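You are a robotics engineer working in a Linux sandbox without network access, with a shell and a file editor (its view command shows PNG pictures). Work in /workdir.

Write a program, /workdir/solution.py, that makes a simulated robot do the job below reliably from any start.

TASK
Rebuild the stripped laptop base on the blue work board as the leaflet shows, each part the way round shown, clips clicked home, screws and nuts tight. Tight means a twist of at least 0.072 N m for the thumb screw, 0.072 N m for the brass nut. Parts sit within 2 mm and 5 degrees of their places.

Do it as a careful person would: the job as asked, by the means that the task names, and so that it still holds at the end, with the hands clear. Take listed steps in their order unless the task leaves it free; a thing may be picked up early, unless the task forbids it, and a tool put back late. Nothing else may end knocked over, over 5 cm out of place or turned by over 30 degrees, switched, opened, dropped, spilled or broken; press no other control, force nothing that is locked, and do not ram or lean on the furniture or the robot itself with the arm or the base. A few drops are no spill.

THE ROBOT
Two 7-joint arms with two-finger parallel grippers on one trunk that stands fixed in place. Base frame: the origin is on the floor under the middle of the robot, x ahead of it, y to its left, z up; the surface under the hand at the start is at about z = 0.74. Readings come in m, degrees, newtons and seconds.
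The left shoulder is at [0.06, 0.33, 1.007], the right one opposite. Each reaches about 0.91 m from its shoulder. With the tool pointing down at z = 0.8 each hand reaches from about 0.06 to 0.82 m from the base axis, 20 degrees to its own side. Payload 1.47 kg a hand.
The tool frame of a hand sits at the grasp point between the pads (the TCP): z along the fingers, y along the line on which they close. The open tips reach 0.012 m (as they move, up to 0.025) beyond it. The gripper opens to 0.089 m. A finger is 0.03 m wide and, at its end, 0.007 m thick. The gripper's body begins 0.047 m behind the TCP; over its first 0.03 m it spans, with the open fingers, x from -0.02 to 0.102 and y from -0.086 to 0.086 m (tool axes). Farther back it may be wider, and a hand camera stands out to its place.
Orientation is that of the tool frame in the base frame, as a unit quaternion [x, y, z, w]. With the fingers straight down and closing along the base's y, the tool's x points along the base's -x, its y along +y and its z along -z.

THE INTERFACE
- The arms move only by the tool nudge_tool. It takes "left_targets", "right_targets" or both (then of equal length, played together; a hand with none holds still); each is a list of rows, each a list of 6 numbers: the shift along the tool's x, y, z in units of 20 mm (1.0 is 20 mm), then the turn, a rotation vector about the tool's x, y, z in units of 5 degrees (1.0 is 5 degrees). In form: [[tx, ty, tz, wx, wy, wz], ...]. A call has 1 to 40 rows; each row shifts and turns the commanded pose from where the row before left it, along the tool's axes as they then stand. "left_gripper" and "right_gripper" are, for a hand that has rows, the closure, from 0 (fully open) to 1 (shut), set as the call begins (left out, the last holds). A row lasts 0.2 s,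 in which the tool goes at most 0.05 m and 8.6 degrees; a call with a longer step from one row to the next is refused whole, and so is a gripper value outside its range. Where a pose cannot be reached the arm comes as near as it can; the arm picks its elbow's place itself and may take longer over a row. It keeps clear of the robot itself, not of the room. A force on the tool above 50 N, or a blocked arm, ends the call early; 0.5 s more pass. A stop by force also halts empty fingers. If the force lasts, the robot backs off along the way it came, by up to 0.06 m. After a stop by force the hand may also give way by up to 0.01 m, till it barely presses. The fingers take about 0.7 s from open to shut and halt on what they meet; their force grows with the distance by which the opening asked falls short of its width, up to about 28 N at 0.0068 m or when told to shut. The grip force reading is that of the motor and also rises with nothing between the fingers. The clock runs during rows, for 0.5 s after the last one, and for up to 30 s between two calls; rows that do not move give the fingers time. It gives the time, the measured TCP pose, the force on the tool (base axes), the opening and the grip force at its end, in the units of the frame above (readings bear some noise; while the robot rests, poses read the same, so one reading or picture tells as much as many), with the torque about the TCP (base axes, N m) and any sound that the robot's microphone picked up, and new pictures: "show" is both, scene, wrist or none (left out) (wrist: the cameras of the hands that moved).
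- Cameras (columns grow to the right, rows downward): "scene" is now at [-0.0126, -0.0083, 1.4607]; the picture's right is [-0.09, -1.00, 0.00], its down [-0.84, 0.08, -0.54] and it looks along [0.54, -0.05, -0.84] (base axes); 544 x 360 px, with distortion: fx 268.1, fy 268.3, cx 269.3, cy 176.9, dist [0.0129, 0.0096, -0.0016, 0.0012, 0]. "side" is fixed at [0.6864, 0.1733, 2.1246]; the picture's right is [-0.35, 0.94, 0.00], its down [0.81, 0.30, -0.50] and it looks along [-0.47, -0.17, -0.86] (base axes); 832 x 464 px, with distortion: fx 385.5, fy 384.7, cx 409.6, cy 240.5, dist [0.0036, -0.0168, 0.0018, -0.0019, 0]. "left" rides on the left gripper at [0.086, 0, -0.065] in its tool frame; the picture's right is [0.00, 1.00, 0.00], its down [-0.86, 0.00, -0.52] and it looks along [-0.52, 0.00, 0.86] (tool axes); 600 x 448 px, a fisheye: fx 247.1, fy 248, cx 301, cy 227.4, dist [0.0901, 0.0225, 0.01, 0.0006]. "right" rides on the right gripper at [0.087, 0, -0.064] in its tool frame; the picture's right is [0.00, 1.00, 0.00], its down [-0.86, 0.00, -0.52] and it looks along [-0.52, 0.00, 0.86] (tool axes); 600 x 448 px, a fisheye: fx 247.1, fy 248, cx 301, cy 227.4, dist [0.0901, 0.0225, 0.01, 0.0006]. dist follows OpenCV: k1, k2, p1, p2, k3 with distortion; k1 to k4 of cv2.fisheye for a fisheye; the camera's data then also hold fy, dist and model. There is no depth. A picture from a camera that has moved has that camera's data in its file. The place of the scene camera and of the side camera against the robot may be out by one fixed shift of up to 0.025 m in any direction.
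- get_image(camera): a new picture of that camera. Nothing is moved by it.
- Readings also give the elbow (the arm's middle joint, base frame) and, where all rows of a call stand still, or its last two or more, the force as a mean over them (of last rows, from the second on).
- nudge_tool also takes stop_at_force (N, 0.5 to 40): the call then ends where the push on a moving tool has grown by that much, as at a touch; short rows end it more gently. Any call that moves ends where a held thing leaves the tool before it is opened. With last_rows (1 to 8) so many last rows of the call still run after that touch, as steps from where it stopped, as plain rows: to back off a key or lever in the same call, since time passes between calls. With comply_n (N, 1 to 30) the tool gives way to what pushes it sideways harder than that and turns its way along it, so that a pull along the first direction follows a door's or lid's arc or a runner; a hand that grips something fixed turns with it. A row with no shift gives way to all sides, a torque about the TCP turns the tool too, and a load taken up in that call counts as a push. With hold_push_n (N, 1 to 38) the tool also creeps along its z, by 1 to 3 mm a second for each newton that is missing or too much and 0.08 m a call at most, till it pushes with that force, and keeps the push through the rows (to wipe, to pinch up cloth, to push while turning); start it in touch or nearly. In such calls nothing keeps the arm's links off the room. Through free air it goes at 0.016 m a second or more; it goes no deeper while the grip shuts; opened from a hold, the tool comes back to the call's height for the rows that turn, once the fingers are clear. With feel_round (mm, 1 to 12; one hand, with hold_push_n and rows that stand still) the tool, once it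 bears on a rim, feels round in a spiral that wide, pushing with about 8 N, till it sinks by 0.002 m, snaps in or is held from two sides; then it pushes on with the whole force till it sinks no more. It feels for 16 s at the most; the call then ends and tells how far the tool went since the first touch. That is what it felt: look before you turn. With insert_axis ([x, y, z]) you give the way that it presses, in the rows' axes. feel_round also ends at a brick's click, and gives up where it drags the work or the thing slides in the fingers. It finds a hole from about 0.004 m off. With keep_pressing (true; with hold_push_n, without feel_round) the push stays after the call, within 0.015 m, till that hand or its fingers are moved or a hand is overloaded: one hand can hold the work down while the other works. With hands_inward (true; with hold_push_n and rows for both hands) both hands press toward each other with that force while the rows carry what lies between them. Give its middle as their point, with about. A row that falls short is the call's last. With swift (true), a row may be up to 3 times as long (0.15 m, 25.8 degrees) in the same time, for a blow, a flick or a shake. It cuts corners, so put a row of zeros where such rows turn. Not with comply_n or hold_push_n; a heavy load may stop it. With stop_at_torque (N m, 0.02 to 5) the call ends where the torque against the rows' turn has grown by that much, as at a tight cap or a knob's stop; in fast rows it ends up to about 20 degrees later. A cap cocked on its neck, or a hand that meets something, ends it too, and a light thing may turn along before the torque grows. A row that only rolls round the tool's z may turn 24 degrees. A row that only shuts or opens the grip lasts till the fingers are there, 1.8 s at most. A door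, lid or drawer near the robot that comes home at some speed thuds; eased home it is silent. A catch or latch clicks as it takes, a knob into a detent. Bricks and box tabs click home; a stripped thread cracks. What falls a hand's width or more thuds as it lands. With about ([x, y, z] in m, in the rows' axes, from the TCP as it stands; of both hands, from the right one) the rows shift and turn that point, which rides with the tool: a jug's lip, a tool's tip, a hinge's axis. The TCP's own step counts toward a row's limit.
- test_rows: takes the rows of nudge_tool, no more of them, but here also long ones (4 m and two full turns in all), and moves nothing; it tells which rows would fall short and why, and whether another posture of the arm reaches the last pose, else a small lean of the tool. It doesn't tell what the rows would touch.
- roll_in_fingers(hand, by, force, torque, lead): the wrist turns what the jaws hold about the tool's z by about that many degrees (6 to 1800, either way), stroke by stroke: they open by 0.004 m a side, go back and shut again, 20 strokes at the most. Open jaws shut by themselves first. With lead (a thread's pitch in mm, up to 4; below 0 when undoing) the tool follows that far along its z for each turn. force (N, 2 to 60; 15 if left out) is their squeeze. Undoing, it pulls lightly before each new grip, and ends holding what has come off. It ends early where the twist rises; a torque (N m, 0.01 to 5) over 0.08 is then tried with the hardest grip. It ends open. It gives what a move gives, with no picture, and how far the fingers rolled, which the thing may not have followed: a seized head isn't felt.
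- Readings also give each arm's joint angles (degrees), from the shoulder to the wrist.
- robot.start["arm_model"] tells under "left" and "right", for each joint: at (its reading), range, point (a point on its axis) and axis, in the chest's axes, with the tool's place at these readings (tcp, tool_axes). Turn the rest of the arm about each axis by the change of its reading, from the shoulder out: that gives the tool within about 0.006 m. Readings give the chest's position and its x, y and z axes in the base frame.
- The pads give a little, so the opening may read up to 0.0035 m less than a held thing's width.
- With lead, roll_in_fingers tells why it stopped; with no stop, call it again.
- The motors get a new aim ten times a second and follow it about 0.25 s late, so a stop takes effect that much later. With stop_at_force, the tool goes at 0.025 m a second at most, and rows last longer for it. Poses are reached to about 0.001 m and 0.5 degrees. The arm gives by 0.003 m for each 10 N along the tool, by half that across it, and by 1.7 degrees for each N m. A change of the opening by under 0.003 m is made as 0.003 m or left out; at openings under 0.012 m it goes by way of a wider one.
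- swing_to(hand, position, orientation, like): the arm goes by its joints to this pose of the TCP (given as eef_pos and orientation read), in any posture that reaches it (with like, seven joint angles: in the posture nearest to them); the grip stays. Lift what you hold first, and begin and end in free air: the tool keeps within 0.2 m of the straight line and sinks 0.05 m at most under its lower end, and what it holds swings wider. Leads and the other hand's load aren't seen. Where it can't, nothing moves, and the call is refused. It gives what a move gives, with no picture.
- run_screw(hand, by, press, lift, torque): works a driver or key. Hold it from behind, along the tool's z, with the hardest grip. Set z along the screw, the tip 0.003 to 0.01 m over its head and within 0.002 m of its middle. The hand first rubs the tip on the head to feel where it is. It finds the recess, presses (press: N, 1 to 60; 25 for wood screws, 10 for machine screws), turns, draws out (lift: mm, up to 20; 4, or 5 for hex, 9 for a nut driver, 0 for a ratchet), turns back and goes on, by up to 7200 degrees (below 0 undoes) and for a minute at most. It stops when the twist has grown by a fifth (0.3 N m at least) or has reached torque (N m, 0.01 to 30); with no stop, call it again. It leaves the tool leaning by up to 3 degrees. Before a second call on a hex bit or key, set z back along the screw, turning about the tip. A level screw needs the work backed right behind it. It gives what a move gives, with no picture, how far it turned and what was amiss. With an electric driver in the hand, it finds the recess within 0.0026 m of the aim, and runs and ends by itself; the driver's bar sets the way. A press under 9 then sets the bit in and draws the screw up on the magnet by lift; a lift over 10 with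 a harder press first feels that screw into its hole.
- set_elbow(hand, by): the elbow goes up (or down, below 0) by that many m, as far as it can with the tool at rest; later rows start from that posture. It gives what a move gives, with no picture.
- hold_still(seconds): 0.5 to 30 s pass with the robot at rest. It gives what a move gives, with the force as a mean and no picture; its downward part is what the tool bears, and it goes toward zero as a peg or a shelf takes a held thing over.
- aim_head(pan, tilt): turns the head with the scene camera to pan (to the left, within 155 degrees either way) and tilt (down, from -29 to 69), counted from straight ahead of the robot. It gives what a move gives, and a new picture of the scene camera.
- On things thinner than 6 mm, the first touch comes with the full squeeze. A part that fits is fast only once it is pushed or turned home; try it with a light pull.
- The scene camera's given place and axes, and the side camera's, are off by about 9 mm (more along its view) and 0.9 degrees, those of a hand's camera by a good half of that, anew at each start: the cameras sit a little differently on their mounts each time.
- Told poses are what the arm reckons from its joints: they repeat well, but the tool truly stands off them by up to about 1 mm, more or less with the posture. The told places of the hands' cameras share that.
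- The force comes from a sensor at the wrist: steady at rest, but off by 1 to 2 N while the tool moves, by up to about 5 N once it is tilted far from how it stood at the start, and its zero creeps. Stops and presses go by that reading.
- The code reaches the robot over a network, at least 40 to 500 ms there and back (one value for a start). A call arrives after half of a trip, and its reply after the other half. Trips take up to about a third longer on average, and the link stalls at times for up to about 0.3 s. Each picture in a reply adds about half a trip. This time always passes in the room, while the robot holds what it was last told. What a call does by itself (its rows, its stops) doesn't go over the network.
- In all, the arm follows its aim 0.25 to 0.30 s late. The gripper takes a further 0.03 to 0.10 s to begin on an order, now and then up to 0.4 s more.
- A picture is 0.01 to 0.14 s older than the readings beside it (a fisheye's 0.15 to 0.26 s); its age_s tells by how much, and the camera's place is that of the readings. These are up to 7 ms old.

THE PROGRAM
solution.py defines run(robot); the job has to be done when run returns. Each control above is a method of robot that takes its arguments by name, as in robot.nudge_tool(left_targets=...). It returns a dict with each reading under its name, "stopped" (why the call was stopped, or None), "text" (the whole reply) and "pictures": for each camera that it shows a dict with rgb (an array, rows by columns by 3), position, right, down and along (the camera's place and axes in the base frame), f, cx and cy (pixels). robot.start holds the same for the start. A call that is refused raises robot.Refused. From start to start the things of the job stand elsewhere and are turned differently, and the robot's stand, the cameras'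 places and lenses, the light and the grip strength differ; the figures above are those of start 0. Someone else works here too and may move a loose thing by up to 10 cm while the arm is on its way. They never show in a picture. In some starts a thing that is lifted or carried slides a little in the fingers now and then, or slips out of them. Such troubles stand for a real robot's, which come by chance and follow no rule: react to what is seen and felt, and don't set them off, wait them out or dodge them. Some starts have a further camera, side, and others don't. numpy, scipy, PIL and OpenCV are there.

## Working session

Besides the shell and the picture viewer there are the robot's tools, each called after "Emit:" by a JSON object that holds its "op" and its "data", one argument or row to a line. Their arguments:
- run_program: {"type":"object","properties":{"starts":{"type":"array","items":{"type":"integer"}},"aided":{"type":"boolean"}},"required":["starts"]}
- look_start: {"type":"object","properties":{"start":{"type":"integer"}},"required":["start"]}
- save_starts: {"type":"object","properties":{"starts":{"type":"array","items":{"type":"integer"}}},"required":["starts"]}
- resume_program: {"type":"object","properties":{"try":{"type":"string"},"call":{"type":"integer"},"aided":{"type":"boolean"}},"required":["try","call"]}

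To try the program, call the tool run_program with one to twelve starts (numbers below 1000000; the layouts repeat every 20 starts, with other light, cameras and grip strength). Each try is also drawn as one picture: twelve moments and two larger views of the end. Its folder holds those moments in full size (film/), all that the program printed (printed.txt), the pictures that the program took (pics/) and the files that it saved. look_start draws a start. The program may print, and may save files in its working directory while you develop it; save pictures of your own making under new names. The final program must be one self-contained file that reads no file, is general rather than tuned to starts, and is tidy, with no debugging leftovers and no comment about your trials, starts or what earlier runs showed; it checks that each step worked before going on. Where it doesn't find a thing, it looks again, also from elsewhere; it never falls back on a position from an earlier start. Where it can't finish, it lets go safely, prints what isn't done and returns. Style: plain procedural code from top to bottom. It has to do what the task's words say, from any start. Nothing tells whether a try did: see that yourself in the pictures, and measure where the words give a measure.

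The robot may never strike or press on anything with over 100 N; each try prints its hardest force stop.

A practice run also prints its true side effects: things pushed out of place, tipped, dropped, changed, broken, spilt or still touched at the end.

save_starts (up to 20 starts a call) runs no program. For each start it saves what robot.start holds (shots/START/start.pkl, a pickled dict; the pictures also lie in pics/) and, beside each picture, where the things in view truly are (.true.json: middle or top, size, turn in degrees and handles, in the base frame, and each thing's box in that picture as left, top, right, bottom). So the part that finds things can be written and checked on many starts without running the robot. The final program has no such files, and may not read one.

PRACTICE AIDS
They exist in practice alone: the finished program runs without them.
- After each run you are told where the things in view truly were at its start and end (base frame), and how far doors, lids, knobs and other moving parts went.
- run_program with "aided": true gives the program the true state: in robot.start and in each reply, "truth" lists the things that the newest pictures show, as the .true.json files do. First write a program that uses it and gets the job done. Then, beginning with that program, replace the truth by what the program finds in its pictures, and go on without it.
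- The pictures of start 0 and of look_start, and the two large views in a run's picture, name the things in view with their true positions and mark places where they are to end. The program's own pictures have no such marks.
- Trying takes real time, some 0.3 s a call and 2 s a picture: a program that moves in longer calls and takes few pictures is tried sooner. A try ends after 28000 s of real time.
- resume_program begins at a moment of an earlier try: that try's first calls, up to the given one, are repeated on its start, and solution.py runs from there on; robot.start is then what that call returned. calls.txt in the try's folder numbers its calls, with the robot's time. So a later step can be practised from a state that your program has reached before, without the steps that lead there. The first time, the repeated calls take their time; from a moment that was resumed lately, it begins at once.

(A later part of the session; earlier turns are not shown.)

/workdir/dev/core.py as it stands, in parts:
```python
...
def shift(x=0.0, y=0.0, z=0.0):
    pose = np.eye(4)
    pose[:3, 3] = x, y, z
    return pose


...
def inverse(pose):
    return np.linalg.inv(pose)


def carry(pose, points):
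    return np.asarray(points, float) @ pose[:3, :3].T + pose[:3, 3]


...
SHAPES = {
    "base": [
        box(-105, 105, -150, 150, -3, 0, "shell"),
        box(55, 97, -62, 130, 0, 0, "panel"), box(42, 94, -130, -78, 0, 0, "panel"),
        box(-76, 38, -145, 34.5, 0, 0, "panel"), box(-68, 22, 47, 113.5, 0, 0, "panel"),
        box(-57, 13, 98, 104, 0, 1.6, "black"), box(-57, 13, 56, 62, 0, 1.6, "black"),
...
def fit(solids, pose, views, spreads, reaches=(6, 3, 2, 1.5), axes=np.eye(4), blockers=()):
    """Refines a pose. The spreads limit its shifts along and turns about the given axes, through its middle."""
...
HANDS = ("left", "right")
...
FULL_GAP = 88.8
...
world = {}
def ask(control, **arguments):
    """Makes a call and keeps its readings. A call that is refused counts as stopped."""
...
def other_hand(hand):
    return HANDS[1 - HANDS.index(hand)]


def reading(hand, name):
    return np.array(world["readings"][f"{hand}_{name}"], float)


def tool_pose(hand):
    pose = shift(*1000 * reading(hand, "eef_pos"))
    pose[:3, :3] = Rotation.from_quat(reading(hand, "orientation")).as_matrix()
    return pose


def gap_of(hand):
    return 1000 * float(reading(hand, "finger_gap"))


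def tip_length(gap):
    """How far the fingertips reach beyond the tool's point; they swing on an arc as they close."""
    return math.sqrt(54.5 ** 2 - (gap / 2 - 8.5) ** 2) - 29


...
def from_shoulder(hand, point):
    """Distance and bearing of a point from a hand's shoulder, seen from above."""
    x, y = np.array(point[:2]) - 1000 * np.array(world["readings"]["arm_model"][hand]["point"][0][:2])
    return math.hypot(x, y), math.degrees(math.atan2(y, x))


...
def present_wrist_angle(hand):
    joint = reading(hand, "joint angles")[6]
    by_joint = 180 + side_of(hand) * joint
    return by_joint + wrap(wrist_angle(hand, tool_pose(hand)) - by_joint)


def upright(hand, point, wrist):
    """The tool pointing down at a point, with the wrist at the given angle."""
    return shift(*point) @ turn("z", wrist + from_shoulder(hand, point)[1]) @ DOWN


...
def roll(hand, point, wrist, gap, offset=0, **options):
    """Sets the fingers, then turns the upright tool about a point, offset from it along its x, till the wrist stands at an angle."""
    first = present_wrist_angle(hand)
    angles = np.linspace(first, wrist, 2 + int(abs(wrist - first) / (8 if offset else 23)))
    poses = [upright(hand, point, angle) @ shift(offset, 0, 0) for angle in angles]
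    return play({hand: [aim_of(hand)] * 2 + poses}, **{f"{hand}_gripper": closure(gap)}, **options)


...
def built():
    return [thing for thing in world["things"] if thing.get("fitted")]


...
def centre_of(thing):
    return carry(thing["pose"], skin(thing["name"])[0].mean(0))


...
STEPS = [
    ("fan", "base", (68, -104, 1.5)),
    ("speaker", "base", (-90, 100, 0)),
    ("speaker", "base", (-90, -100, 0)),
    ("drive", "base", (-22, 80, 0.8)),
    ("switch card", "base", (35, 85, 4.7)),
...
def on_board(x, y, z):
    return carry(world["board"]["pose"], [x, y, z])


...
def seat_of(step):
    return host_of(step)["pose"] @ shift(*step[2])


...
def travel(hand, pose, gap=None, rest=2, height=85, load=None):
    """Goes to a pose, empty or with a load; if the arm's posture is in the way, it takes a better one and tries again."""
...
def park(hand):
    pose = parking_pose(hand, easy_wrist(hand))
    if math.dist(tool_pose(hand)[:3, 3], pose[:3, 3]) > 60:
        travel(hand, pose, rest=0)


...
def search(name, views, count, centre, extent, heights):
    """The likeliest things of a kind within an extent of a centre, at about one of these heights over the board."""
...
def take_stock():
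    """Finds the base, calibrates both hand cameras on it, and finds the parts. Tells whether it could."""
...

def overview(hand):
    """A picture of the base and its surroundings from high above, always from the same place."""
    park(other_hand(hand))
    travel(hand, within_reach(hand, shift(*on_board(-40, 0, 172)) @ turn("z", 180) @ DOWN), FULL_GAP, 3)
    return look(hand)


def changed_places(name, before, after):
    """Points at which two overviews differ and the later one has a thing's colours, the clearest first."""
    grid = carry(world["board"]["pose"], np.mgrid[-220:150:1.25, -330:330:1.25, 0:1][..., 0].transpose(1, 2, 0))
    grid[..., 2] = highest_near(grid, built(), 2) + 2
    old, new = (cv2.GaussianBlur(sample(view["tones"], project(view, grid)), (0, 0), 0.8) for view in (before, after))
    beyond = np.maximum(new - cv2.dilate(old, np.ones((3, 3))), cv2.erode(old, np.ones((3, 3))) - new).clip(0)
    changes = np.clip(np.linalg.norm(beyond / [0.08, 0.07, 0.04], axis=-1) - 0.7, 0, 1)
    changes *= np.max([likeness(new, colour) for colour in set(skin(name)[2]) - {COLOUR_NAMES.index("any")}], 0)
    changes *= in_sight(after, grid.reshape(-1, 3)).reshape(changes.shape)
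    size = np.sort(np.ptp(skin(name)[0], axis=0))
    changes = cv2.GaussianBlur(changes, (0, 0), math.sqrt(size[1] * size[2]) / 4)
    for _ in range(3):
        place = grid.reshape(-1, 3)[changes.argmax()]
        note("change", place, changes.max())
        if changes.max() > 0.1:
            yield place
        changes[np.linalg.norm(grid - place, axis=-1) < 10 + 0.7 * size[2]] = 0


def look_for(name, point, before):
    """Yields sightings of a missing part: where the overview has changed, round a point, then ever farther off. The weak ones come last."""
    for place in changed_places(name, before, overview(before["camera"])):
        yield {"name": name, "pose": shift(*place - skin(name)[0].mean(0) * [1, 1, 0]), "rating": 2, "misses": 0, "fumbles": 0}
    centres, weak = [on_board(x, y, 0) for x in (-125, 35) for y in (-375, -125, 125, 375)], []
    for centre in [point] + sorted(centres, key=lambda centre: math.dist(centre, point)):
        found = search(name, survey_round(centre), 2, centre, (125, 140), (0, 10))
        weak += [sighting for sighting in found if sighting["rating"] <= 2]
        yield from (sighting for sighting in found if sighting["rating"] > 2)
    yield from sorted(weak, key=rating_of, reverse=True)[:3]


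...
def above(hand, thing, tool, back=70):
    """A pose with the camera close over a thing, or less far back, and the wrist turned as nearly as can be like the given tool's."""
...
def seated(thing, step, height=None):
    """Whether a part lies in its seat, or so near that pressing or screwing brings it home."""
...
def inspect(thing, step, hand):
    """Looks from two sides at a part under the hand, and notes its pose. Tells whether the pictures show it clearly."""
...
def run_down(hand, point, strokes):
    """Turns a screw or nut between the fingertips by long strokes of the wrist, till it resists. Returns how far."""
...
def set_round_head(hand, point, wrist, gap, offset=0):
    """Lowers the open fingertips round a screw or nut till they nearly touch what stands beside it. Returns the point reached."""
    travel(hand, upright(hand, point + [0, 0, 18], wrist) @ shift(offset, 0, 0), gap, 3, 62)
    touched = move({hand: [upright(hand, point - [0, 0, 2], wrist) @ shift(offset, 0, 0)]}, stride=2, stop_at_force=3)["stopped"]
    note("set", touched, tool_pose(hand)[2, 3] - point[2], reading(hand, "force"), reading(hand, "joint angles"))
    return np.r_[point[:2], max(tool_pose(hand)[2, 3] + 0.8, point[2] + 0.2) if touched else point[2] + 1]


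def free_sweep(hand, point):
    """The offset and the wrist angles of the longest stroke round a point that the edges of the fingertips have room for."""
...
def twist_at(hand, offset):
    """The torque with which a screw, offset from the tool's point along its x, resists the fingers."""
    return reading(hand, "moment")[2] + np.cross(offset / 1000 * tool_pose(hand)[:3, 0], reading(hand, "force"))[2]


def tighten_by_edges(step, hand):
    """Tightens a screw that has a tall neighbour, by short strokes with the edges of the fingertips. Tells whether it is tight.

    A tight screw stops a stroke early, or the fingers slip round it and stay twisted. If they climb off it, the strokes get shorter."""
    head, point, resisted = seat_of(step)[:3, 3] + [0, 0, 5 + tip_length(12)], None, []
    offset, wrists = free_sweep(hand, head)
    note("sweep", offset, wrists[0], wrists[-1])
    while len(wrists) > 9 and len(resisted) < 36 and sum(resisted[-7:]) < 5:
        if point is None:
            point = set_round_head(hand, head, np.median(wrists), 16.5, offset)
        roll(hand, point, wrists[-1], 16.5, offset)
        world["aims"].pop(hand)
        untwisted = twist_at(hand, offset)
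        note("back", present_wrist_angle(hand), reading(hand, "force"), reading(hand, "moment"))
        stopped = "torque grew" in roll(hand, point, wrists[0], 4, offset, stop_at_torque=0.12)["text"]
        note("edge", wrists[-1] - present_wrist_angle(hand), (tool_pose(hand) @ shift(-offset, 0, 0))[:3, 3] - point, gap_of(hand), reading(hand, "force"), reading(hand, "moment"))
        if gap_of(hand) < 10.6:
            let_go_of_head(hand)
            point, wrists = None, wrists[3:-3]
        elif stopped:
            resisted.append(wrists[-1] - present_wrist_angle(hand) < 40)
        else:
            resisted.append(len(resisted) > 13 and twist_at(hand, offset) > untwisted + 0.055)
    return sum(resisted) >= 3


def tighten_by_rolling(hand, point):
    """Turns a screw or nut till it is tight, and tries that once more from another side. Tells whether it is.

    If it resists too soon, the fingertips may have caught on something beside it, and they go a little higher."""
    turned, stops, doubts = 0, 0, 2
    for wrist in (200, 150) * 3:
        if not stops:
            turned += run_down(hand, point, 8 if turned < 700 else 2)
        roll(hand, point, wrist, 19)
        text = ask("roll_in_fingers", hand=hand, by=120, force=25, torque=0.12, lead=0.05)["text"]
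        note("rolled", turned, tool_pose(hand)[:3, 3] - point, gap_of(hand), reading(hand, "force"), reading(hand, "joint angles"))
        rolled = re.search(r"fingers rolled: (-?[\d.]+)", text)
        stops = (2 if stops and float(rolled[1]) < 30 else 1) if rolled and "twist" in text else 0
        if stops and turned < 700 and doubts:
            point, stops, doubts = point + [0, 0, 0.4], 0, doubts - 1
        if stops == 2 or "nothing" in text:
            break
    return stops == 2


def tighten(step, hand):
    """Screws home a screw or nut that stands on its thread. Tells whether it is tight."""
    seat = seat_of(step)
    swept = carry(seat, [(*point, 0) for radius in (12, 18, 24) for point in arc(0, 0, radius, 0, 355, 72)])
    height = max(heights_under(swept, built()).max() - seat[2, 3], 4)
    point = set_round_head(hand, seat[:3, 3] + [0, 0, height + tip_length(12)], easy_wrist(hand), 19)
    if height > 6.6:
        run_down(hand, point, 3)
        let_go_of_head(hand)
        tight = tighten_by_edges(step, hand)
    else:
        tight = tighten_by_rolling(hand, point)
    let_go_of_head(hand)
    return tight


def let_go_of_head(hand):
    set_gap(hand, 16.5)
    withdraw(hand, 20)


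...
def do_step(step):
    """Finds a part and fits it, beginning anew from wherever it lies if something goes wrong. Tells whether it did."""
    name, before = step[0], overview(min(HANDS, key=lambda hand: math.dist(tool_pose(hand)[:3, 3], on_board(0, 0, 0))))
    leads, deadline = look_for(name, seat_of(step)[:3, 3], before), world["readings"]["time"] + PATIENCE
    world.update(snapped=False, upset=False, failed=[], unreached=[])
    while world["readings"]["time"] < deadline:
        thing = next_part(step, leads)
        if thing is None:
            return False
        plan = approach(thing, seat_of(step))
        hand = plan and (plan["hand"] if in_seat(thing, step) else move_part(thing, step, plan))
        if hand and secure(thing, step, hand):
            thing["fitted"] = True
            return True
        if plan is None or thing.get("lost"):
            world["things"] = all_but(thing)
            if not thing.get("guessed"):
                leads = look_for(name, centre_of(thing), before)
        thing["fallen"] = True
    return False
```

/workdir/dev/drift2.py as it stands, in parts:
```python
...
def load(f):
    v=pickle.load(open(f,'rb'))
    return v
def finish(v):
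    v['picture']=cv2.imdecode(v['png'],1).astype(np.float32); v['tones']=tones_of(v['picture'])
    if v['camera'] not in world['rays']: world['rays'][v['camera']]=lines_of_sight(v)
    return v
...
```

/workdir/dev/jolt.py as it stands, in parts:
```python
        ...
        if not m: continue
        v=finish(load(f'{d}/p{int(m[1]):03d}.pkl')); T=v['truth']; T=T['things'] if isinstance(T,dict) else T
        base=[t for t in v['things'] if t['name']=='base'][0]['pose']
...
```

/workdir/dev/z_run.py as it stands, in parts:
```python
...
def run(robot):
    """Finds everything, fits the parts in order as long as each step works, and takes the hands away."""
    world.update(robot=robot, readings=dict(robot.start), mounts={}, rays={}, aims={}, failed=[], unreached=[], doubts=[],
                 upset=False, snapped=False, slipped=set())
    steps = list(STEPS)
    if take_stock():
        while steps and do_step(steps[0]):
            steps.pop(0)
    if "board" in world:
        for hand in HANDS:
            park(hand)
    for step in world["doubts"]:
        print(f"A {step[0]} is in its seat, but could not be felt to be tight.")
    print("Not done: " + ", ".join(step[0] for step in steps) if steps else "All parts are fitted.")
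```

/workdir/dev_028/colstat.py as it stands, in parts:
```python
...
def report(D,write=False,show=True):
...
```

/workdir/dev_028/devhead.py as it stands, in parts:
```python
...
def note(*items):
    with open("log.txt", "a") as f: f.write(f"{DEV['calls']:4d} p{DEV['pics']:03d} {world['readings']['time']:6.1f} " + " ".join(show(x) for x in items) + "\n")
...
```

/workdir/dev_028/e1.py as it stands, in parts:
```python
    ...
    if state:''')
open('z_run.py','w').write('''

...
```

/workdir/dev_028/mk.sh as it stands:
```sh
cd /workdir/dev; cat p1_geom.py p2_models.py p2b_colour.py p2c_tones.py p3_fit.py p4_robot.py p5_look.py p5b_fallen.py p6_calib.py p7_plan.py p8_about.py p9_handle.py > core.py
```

```bash
cd /workdir/dev; python - <<'EOF'
def sub(path, old, new):
    s=open(path).read(); assert s.count(old)==1,(path,old,s.count(old)); open(path,'w').write(s.replace(old,new))
def cut(path, start, end, new):
    s=open(path).read(); a=s.index(start); b=s.index(end,a); open(path,'w').write(s[:a]+new+s[b:])
cut('p9_handle.py','def tighten_by_edges','def tighten(step','''def edge_stroke(hand, point, wrists, offset, gap, **options):
    """One stroke with the edges of the fingertips. Returns whether a torque stopped it, and by how much the twist has grown."""
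    roll(hand, point, wrists[-1], 16.5, offset)
    world["aims"].pop(hand)
    untwisted = twist_at(hand, offset)
    stopped = "torque grew" in roll(hand, point, wrists[0], gap, offset, **options)["text"]
    note("edge", wrists[-1] - present_wrist_angle(hand), (tool_pose(hand) @ shift(-offset, 0, 0))[:3, 3] - point, gap_of(hand), reading(hand, "force"), reading(hand, "moment"))
    return stopped, twist_at(hand, offset) - untwisted


def tighten_by_edges(step, hand):
    """Tightens a screw that has a tall neighbour, by short strokes with the edges of the fingertips. Tells whether it is tight.

    A seated screw stops a stroke early, or the fingers slip round it and stay twisted; whole strokes with the hardest grip
    then firm it up. If the fingers climb off it, the strokes get shorter."""
    head, point, resisted, firmed = seat_of(step)[:3, 3] + [0, 0, 5 + tip_length(12)], None, [], 0
    offset, wrists = free_sweep(hand, head)
    note("sweep", offset, wrists[0], wrists[-1])
    while len(wrists) > 9 and firmed < 400:
        if point is None:
            point = set_round_head(hand, head, np.median(wrists), 16.5, offset)
        feeling = len(resisted) < 36 and sum(resisted[-7:]) < 4
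        stopped, twist = edge_stroke(hand, point, wrists, offset, **{"gap": 4, "stop_at_torque": 0.12} if feeling else {"gap": 0})
        swept = wrists[-1] - present_wrist_angle(hand)
        if gap_of(hand) < 10.6:
            let_go_of_head(hand)
            point, wrists = None, wrists[3:-3]
        elif feeling:
            resisted.append(swept < 40 if stopped else len(resisted) > 13 and twist > 0.055)
        else:
            firmed += max(swept, 30)
    return sum(resisted) >= 3 and firmed > 150


def roll_up_to(hand, point, wrist, torque):
    """Rolls a screw or nut on by a third of a turn, or till it resists with a torque. Returns the robot's report."""
    roll(hand, point, wrist, 19)
    return ask("roll_in_fingers", hand=hand, by=120, force=25, torque=torque, lead=0.05)["text"]


def tighten_by_rolling(hand, point):
    """Turns a screw or nut till it resists, firms it up, and tries it from another side. Tells whether it is tight.

    If it resists too soon, the fingertips may have caught on something beside it, and they go a little higher."""
    turned, stops, doubts, firmings = 0, 0, 2, [190, 170, 190, 170]
    for wrist in (200, 150) * 3:
        if stops:
            for _ in firmings[:2]:
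                roll_up_to(hand, point, firmings.pop(), 0.2)
        else:
            turned += run_down(hand, point, 8 if turned < 700 else 2)
        text = roll_up_to(hand, point, wrist, 0.12)
        note("rolled", turned, tool_pose(hand)[:3, 3] - point, gap_of(hand), reading(hand, "force"), reading(hand, "joint angles"))
        rolled = re.search(r"fingers rolled: (-?[\\d.]+)", text)
        stops = (2 if stops and float(rolled[1]) < 30 else 1) if rolled and "twist" in text else 0
        if stops and turned < 700 and doubts:
            point, stops, doubts = point + [0, 0, 0.4], 0, doubts - 1
        if stops == 2 or "nothing" in text:
            break
    return stops == 2


''')
sub('p9_handle.py','            thing["fitted"] = True\n','            thing.update(fitted=True, step=step)\n')
s=open('p9_handle.py').read().rstrip('\n')
s+='''


def displaced():
    """The parts on pegs that have left their seats since they were fitted. What seems off from high above is looked at closely."""
    view, names = overview("left"), []
    base = fit(SHAPES["base"], world["base"]["pose"], [view], [3, 3, 1, 0.3, 0.3, 1], (4, 2, 1.5))[0]
    for thing in [thing for thing in built() if thing["name"] in ("speaker", "switch card", "port card")]:
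        name, step, known = thing["name"], thing["step"], base @ inverse(world["base"]["pose"]) @ thing["pose"]
        pose, agreement = fit(SHAPES[name], known, [view], [3, 3, 0.01, 0.01, 0.01, 3], (6, 3, 2, 1.5))
        note("last look", name, inverse(base @ shift(*step[2])) @ pose, agreement)
        if agreement < 0.25 or math.dist(pose[:2, 3], carry(base, step[2])[:2]) > 1.6:
            hand = min(HANDS, key=lambda hand: from_shoulder(hand, pose[:3, 3])[0])
            park(other_hand(hand))
            travel(hand, above(hand, thing, upright(hand, centre_of(thing), 180), 5), FULL_GAP)
            if not (inspect(thing, step, hand) and seated(thing, step)):
                names.append(name)
    return names
'''
open('p9_handle.py','w').write(s)
cut('z_run.py','    steps = list(STEPS)','    if "board" in world','''    steps, shifted = list(STEPS), []
    if take_stock():
        while steps and do_step(steps[0]):
            steps.pop(0)
        shifted = displaced()
''')
cut('z_run.py','    print("Not done','\n','''    for name in shifted:
        print(f"A {name} was fitted, but is no longer seen in its seat.")
    if steps:
        print("Not done: " + ", ".join(step[0] for step in steps))
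    elif not (shifted or world["doubts"]):
        print("All parts are fitted.")''')
sub('z_run.py','fits the parts in order as long as each step works, and takes the hands away.','fits the parts in order as long as each step works, looks them over, and takes the hands away.')
sub('p8_about.py','''def changed_places(name, before, after):
    """Points at which two overviews differ and the later one has a thing's colours, the clearest first."""''','''def changed_places(name, point, before, after):
    """Places at which two overviews differ and the later one has a thing's colours; those that are clear and near a point come first."""''')
sub('p8_about.py','''    for _ in range(3):
        place = grid.reshape(-1, 3)[changes.argmax()]
        note("change", place, changes.max())
        if changes.max() > 0.1:
''','''    changes *= (changes > 0.1) * np.interp(np.linalg.norm((grid - point)[..., :2], axis=-1), (110, 250), (1, 0.35))
    for _ in range(3):
        place = grid.reshape(-1, 3)[changes.argmax()]
        note("change", place, changes.max())
        if changes.max() > 0:
''')
sub('p8_about.py','changed_places(name, before, overview','changed_places(name, point, before, overview')
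EOF
cat z_run.py; sh mk.sh; sed -n 1,30p drift2.py; grep -n "^def built" -A4 p7_plan.py; grep -n "changed_places" *.py | grep -v "core.py\|final_sol" | cut -c1-120
```

```text
# ---------------------------------------------------------------- the job

def run(robot):
    """Finds everything, fits the parts in order as long as each step works, looks them over, and takes the hands away."""
    world.update(robot=robot, readings=dict(robot.start), mounts={}, rays={}, aims={}, failed=[], unreached=[], doubts=[],
                 upset=False, snapped=False, slipped=set())
    steps, shifted = list(STEPS), []
    if take_stock():
        while steps and do_step(steps[0]):
            steps.pop(0)
        shifted = displaced()
    if "board" in world:
        for hand in HANDS:
            park(hand)
    for step in world["doubts"]:
        print(f"A {step[0]} is in its seat, but could not be felt to be tight.")
    for name in shifted:
        print(f"A {name} was fitted, but is no longer seen in its seat.")
    if steps:
        print("Not done: " + ", ".join(step[0] for step in steps))
    elif not (shifted or world["doubts"]):
        print("All parts are fitted.")
import sys,glob,os,pickle,re
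import core; from core import *
core.note=lambda *a:None
def load(f):
    v=pickle.load(open(f,'rb'))
    return v
def finish(v):
    v['picture']=cv2.imdecode(v['png'],1).astype(np.float32); v['tones']=tones_of(v['picture'])
    if v['camera'] not in world['rays']: world['rays'][v['camera']]=lines_of_sight(v)
    return v
def step_views(d):
    for l in open(d+'/log.txt'):
        m=re.match(r'\s*(\d+) p(\d+) +[\d.]+ STEP (\d+)',l)
        if m and os.path.exists(f'{d}/p{int(m[2])+1:03d}.pkl'): yield int(m[3]),finish(load(f'{d}/p{int(m[2])+1:03d}.pkl'))
if __name__=='__main__':
  res={}
  for r in sys.argv[2:]:
    d='/workdir/runs/'+r; world.update(rays={})
    for k,v in step_views(d):
        if v['pose'][2,3]<975: continue
        base=[t for t in v['things'] if t['name']=='base'][0]['pose']
        b,ab=fit(SHAPES['base'],base,[v],[2,2,.6,.15,.15,.6],(6,3,2,1.5))
        for i in (1,2,4,5,7):
            if i>=k: continue
            st=STEPS[i]; p,a=fit(SHAPES[st[0]],b@shift(*st[2]),[v],[3,3,.01,.01,.01,3],(6,3,2,1.5))
            e=inverse(b@shift(*st[2]))@p
            res[r,k,i]=(e[0,3],e[1,3],yaw_of(e),a,v['camera'],ab)
  pickle.dump(res,open(sys.argv[1],'wb'))
p8_about.py:242:def changed_places(name, point, before, after):
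p8_about.py:264:    for place in changed_places(name, point, before, overview(before["camera"])):
```

```bash
cd /workdir/dev; python - <<'EOF'
def sub(path, old, new):
    s=open(path).read(); assert s.count(old)==1,(path,old,s.count(old)); open(path,'w').write(s.replace(old,new))
sub('p9_handle.py','sum(resisted[-7:]) < 4','sum(resisted[-7:]) < 5')
sub('p9_handle.py','''        stopped, twist = edge_stroke(hand, point, wrists, offset, **{"gap": 4, "stop_at_torque": 0.12} if feeling else {"gap": 0})
''','''        options = {"gap": 4, "stop_at_torque": 0.12} if feeling else {"gap": 0}
        stopped, twist = edge_stroke(hand, point, wrists, offset, **options)
''')
sub('p9_handle.py','overview(min(HANDS, key=lambda hand: math.dist(tool_pose(hand)[:3, 3], on_board(0, 0, 0))))','overview(working_hand())')
sub('p9_handle.py','overview("left")','overview(working_hand())')
sub('p8_about.py','def overview(hand):','''def working_hand():
    """The hand that is nearer to the base."""
    return min(HANDS, key=lambda hand: math.dist(tool_pose(hand)[:3, 3], on_board(0, 0, 0)))


def overview(hand):''')
EOF
sh mk.sh; cat > tcp.py <<'EOF'
from drift2 import *
import core
# every loss in instrumented runs: which places the overviews offer, against where the thing truly is
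for d in sys.argv[1:]:
    L=open(d+'/log.txt').read().splitlines(); step=None; lost=None; done=set()
    for l in L:
        m=re.match(r'\s*\d+ p(\d+) +[\d.]+ (STEP|LOST|change) (.*)',l)
        if not m: continue
        if m[2]=='STEP': step=int(m[3].split()[0]); first=int(m[1])+1; lost=None
        if m[2]=='LOST': lost=np.array([float(x) for x in re.findall(r'-?[\d.]+',m[3][m[3].index('['):])[:3]])
        if m[2]=='change' and lost is not None and int(m[1]) not in done:
            done.add(int(m[1])); world.update(rays={})
            a,b=finish(load(f'{d}/p{first:03d}.pkl')),finish(load(f'{d}/p{int(m[1]):03d}.pkl'))
            if b['pose'][2,3]<975 or not b['truth']: lost=None; continue
            base=[t for t in b['things'] if t['name']=='base'][0]; world.update(things=b['things'],base=base,board={'name':'board','pose':base['pose']})
            name=STEPS[step][0]; T=b['truth']; T=T['things'] if isinstance(T,dict) else T
            true=[np.array(t['centre'])*1000 for t in T if name.split()[0] in t['name']]
            print(d[-12:],name,[(int(math.dist(p[:2],lost[:2])),int(min([math.dist(p[:2],t[:2]) for t in true] or [999]))) for p in changed_places(name,lost,a,b)],flush=True); lost=None
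EOF
timeout 400 python tcp.py ../runs/041_start276 $(grep -l "LOST" ../runs/02[0-7]_*/log.txt | sed 's/.log.txt//' | tail -14)
```

```text
041_start276 screw [(10, 6), (290, 189), (310, 201)]
023_start205 fan [(22, 8), (40, 61), (62, 48)]
023_start205 nut [(369, 100), (393, 154), (275, 73)]
023_start205 nut [(57, 7), (38, 13), (151, 160)]
023_start205 radio card []
023_start227 jack [(52, 33), (48, 13), (63, 8)]
023_start252 nut [(15, 8), (109, 132), (33, 26)]
023_start276 screw [(78, 5), (117, 55), (98, 75)]
023_start276 nut [(166, 165), (223, 222), (175, 174)]
023_start276 nut [(25, 1), (76, 52), (44, 19)]
```

```bash
cd /workdir/dev && ls -la && wc -l final_solution.py ../solution.py && cat mk.sh && cat build.sh
```

```text
total 3308
drwxr-xr-x  3 agent agent    4096 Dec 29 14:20 .
drwxr-xr-x 12 agent agent    4096 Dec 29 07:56 ..
-rw-r--r--  1 agent agent    4991 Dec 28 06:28 ba.py
-rw-r--r--  1 agent agent   16101 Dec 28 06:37 ba_left.pkl
-rw-r--r--  1 agent agent    8445 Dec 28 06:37 ba_right.pkl
-rw-r--r--  1 agent agent    2895 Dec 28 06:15 base.py
-rw-r--r--  1 agent agent     182 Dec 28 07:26 build.sh
-rw-r--r--  1 agent agent    1142 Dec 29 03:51 cams.py
-rw-r--r--  1 agent agent    9353 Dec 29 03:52 cams_200.pkl
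-rw-r--r--  1 agent agent    9377 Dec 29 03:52 cams_240.pkl
-rw-r--r--  1 agent agent  904302 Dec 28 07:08 col0.pkl
-rw-r--r--  1 agent agent 1449845 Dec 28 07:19 col1.pkl
-rw-r--r--  1 agent agent    3184 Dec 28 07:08 colstat.py
-rw-r--r--  1 agent agent  128391 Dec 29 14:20 core.py
-rw-r--r--  1 agent agent    1272 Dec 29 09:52 crop.py
-rw-r--r--  1 agent agent    1809 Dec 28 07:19 cs2.py
-rw-r--r--  1 agent agent    4686 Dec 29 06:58 data.py
-rw-r--r--  1 agent agent   11739 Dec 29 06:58 devhead.py
-rw-r--r--  1 agent agent    2159 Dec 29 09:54 drift.py
-rw-r--r--  1 agent agent    1220 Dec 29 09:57 drift2.py
-rw-r--r--  1 agent agent   21560 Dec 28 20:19 drops.pkl
-rw-r--r--  1 agent agent    6912 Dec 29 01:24 e1.py
-rw-r--r--  1 agent agent    1838 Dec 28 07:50 e2.py
-rw-r--r--  1 agent agent   97668 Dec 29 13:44 e_run.py
-rw-r--r--  1 agent agent     353 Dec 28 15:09 ed.py
-rw-r--r--  1 agent agent    1265 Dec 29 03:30 edges.py
-rw-r--r--  1 agent agent    1465 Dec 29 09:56 ends.py
-rw-r--r--  1 agent agent     855 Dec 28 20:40 fa.txt
-rw-r--r--  1 agent agent    8676 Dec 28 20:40 fall_a.pkl
-rw-r--r--  1 agent agent    8490 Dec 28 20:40 fall_b.pkl
-rw-r--r--  1 agent agent     850 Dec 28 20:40 fb.txt
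-rw-r--r--  1 agent agent     656 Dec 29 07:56 final.py
-rw-r--r--  1 agent agent  123386 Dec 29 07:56 final_solution.py
-rw-r--r--  1 agent agent    4069 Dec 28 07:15 found008_0.pkl
-rw-r--r--  1 agent agent    4069 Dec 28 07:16 found008_2.pkl
-rw-r--r--  1 agent agent    4069 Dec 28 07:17 found008_3.pkl
-rw-r--r--  1 agent agent    4069 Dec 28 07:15 found008_4.pkl
-rw-r--r--  1 agent agent    4069 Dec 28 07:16 found008_5.pkl
-rw-r--r--  1 agent agent    4069 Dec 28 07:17 found008_9.pkl
-rw-r--r--  1 agent agent    1762 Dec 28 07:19 gt.py
-rw-r--r--  1 agent agent    3726 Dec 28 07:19 gt008_0.pkl
-rw-r--r--  1 agent agent    3726 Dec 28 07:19 gt008_2.pkl
-rw-r--r--  1 agent agent    3726 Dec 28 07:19 gt008_3.pkl
-rw-r--r--  1 agent agent    3726 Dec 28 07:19 gt008_4.pkl
-rw-r--r--  1 agent agent    3726 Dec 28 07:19 gt008_5.pkl
-rw-r--r--  1 agent agent    3726 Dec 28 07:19 gt008_9.pkl
-rw-r--r--  1 agent agent     473 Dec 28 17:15 jj.py
-rw-r--r--  1 agent agent    1897 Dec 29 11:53 jolt.py
-rw-r--r--  1 agent agent     694 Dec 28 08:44 jt.py
-rw-r--r--  1 agent agent     812 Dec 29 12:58 law.py
-rw-r--r--  1 agent agent     450 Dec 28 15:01 lg.sh
-rw-r--r--  1 agent agent    1053 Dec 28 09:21 lint.py
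-rw-r--r--  1 agent agent    4047 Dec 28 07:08 mfit.py
-rw-r--r--  1 agent agent     177 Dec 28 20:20 mk.sh
-rw-r--r--  1 agent agent    1721 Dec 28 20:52 mkrun.py
-rw-r--r--  1 agent agent    1622 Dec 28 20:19 mkset.py
-rw-r--r--  1 agent agent    1404 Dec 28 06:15 mot.py
-rw-r--r--  1 agent agent    4069 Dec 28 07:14 mounts008.pkl
-rw-r--r--  1 agent agent     516 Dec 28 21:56 o0.txt
-rw-r--r--  1 agent agent     388 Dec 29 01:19 o1.txt
drwxr-xr-x  4 agent agent    4096 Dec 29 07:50 old
-rw-r--r--  1 agent agent    2915 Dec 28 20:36 p1_geom.py
-rw-r--r--  1 agent agent   12507 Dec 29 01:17 p2_models.py
-rw-r--r--  1 agent agent    1902 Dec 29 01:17 p2b_colour.py
-rw-r--r--  1 agent agent    1477 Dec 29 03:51 p2c_tones.py
-rw-r--r--  1 agent agent    8689 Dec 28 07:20 p3_fit.py
-rw-r--r--  1 agent agent    8935 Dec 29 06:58 p4_robot.py
-rw-r--r--  1 agent agent   26582 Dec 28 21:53 p5_look.py
-rw-r--r--  1 agent agent       0 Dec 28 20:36 p5b_fallen.py
-rw-r--r--  1 agent agent    1768 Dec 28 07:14 p6_calib.py
-rw-r--r--  1 agent agent   16149 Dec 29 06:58 p7_plan.py
-rw-r--r--  1 agent agent   14050 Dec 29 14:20 p8_about.py
-rw-r--r--  1 agent agent   33417 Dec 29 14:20 p9_handle.py
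-rw-r--r--  1 agent agent     973 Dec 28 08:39 rep.py
-rw-r--r--  1 agent agent     457 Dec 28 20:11 rg.sh
-rw-r--r--  1 agent agent     413 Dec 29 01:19 rp.py
-rw-r--r--  1 agent agent   18780 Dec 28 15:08 sd.pkl
-rw-r--r--  1 agent agent    1437 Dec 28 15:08 sd.py
-rw-r--r--  1 agent agent   50526 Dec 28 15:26 sl.pkl
-rw-r--r--  1 agent agent     556 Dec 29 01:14 sm.py
-rw-r--r--  1 agent agent    1776 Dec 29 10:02 st315.py
-rw-r--r--  1 agent agent     216 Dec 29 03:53 t.py
-rw-r--r--  1 agent agent    2238 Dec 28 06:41 t1.py
-rw-r--r--  1 agent agent    1265 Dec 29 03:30 t2.py
-rw-r--r--  1 agent agent     973 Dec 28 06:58 t2h.py
-rw-r--r--  1 agent agent     628 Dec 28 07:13 tc.py
-rw-r--r--  1 agent agent    1359 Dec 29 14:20 tcp.py
-rw-r--r--  1 agent agent     710 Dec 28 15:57 td.py
-rw-r--r--  1 agent agent    1699 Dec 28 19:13 tdrag.py
-rw-r--r--  1 agent agent    1791 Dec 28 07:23 tf.py
-rw-r--r--  1 agent agent    1667 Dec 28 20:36 tfall.py
-rw-r--r--  1 agent agent    1755 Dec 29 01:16 tj.py
-rw-r--r--  1 agent agent    1578 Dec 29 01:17 tj2.py
-rw-r--r--  1 agent agent    1224 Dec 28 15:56 tk.py
-rw-r--r--  1 agent agent    2006 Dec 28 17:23 ts.py
-rw-r--r--  1 agent agent    1225 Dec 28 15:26 tsl.py
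-rw-r--r--  1 agent agent    1509 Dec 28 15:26 tsl2.py
-rw-r--r--  1 agent agent    1151 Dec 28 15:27 tsl3.py
-rw-r--r--  1 agent agent     757 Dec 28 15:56 tsl4.py
-rw-r--r--  1 agent agent    3695 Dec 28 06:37 view.py
-rw-r--r--  1 agent agent    1103 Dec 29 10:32 x315.txt
-rw-r--r--  1 agent agent    2238 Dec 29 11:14 xj.txt
-rw-r--r--  1 agent agent    3529 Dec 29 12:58 xk.txt
-rw-r--r--  1 agent agent    3111 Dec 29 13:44 xl.txt
-rw-r--r--  1 agent agent    1007 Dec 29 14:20 z_run.py
  2426 final_solution.py
  2426 ../solution.py
  4852 total
cd /workdir/dev; cat p1_geom.py p2_models.py p2b_colour.py p2c_tones.py p3_fit.py p4_robot.py p5_look.py p5b_fallen.py p6_calib.py p7_plan.py p8_about.py p9_handle.py > core.py
cd /workdir/dev; sh mk.sh; cat core.py devhead.py $1 > ../solution.py; python -c "import ast;ast.parse(open('../solution.py').read())"; python -m pyflakes ../solution.py 2>/dev/null
```

```bash
cd /workdir/dev && diff /workdir/dev_028/p9_handle.py p9_handle.py; diff /workdir/dev_028/z_run.py z_run.py; diff /workdir/dev_028/p8_about.py p8_about.py
```

```text
456a457,466
> def edge_stroke(hand, point, wrists, offset, gap, **options):
>     """One stroke with the edges of the fingertips. Returns whether a torque stopped it, and by how much the twist has grown."""
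>     roll(hand, point, wrists[-1], 16.5, offset)
>     world["aims"].pop(hand)
>     untwisted = twist_at(hand, offset)
>     stopped = "torque grew" in roll(hand, point, wrists[0], gap, offset, **options)["text"]
>     note("edge", wrists[-1] - present_wrist_angle(hand), (tool_pose(hand) @ shift(-offset, 0, 0))[:3, 3] - point, gap_of(hand), reading(hand, "force"), reading(hand, "moment"))
>     return stopped, twist_at(hand, offset) - untwisted
> 
> 
460,461c470,472
<     A tight screw stops a stroke early, or the fingers slip round it and stay twisted. If they climb off it, the strokes get shorter."""
<     head, point, resisted = seat_of(step)[:3, 3] + [0, 0, 5 + tip_length(12)], None, []
---
>     A seated screw stops a stroke early, or the fingers slip round it and stay twisted; whole strokes with the hardest grip
>     then firm it up. If the fingers climb off it, the strokes get shorter."""
>     head, point, resisted, firmed = seat_of(step)[:3, 3] + [0, 0, 5 + tip_length(12)], None, [], 0
464c475
<     while len(wrists) > 9 and len(resisted) < 36 and sum(resisted[-7:]) < 5:
---
>     while len(wrists) > 9 and firmed < 400:
467,472c478,481
<         roll(hand, point, wrists[-1], 16.5, offset)
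<         world["aims"].pop(hand)
<         untwisted = twist_at(hand, offset)
<         note("back", present_wrist_angle(hand), reading(hand, "force"), reading(hand, "moment"))
<         stopped = "torque grew" in roll(hand, point, wrists[0], 4, offset, stop_at_torque=0.12)["text"]
<         note("edge", wrists[-1] - present_wrist_angle(hand), (tool_pose(hand) @ shift(-offset, 0, 0))[:3, 3] - point, gap_of(hand), reading(hand, "force"), reading(hand, "moment"))
---
>         feeling = len(resisted) < 36 and sum(resisted[-7:]) < 5
>         options = {"gap": 4, "stop_at_torque": 0.12} if feeling else {"gap": 0}
>         stopped, twist = edge_stroke(hand, point, wrists, offset, **options)
>         swept = wrists[-1] - present_wrist_angle(hand)
476,477c485,486
<         elif stopped:
<             resisted.append(wrists[-1] - present_wrist_angle(hand) < 40)
---
>         elif feeling:
>             resisted.append(swept < 40 if stopped else len(resisted) > 13 and twist > 0.055)
479,480c488,495
<             resisted.append(len(resisted) > 13 and twist_at(hand, offset) > untwisted + 0.055)
<     return sum(resisted) >= 3
---
>             firmed += max(swept, 30)
>     return sum(resisted) >= 3 and firmed > 150
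> 
> 
> def roll_up_to(hand, point, wrist, torque):
>     """Rolls a screw or nut on by a third of a turn, or till it resists with a torque. Returns the robot's report."""
>     roll(hand, point, wrist, 19)
>     return ask("roll_in_fingers", hand=hand, by=120, force=25, torque=torque, lead=0.05)["text"]
484c499
<     """Turns a screw or nut till it is tight, and tries that once more from another side. Tells whether it is.
---
>     """Turns a screw or nut till it resists, firms it up, and tries it from another side. Tells whether it is tight.
487c502
<     turned, stops, doubts = 0, 0, 2
---
>     turned, stops, doubts, firmings = 0, 0, 2, [190, 170, 190, 170]
489c504,507
<         if not stops:
---
>         if stops:
>             for _ in firmings[:2]:
>                 roll_up_to(hand, point, firmings.pop(), 0.2)
>         else:
491,492c509
<         roll(hand, point, wrist, 19)
<         text = ask("roll_in_fingers", hand=hand, by=120, force=25, torque=0.12, lead=0.05)["text"]
---
>         text = roll_up_to(hand, point, wrist, 0.12)
594c611
<     name, before = step[0], overview(min(HANDS, key=lambda hand: math.dist(tool_pose(hand)[:3, 3], on_board(0, 0, 0))))
---
>     name, before = step[0], overview(working_hand())
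604c621
<             thing["fitted"] = True
---
>             thing.update(fitted=True, step=step)
613a631,645
> def displaced():
>     """The parts on pegs that have left their seats since they were fitted. What seems off from high above is looked at closely."""
>     view, names = overview(working_hand()), []
>     base = fit(SHAPES["base"], world["base"]["pose"], [view], [3, 3, 1, 0.3, 0.3, 1], (4, 2, 1.5))[0]
>     for thing in [thing for thing in built() if thing["name"] in ("speaker", "switch card", "port card")]:
>         name, step, known = thing["name"], thing["step"], base @ inverse(world["base"]["pose"]) @ thing["pose"]
>         pose, agreement = fit(SHAPES[name], known, [view], [3, 3, 0.01, 0.01, 0.01, 3], (6, 3, 2, 1.5))
>         note("last look", name, inverse(base @ shift(*step[2])) @ pose, agreement)
>         if agreement < 0.25 or math.dist(pose[:2, 3], carry(base, step[2])[:2]) > 1.6:
>             hand = min(HANDS, key=lambda hand: from_shoulder(hand, pose[:3, 3])[0])
>             park(other_hand(hand))
>             travel(hand, above(hand, thing, upright(hand, centre_of(thing), 180), 5), FULL_GAP)
>             if not (inspect(thing, step, hand) and seated(thing, step)):
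>                 names.append(name)
>     return names
6c6
<     """Finds everything, fits the parts in order as long as each step works, and takes the hands away."""
---
>     """Finds everything, fits the parts in order as long as each step works, looks them over, and takes the hands away."""
9c9
<     steps = list(STEPS)
---
>     steps, shifted = list(STEPS), []
12a13
>         shifted = displaced()
18c19,24
<     print("Not done: " + ", ".join(step[0] for step in steps) if steps else "All parts are fitted.")
---
>     for name in shifted:
>         print(f"A {name} was fitted, but is no longer seen in its seat.")
>     if steps:
>         print("Not done: " + ", ".join(step[0] for step in steps))
>     elif not (shifted or world["doubts"]):
>         print("All parts are fitted.")
234a235,239
> def working_hand():
>     """The hand that is nearer to the base."""
>     return min(HANDS, key=lambda hand: math.dist(tool_pose(hand)[:3, 3], on_board(0, 0, 0)))
> 
> 
242,243c247,248
< def changed_places(name, before, after):
<     """Points at which two overviews differ and the later one has a thing's colours, the clearest first."""
---
> def changed_places(name, point, before, after):
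>     """Places at which two overviews differ and the later one has a thing's colours; those that are clear and near a point come first."""
252a258
>     changes *= (changes > 0.1) * np.interp(np.linalg.norm((grid - point)[..., :2], axis=-1), (110, 250), (1, 0.35))
256c262
<         if changes.max() > 0.1:
---
>         if changes.max() > 0:
263c269
<     for place in changed_places(name, before, overview(before["camera"])):
---
>     for place in changed_places(name, point, before, overview(before["camera"])):
```

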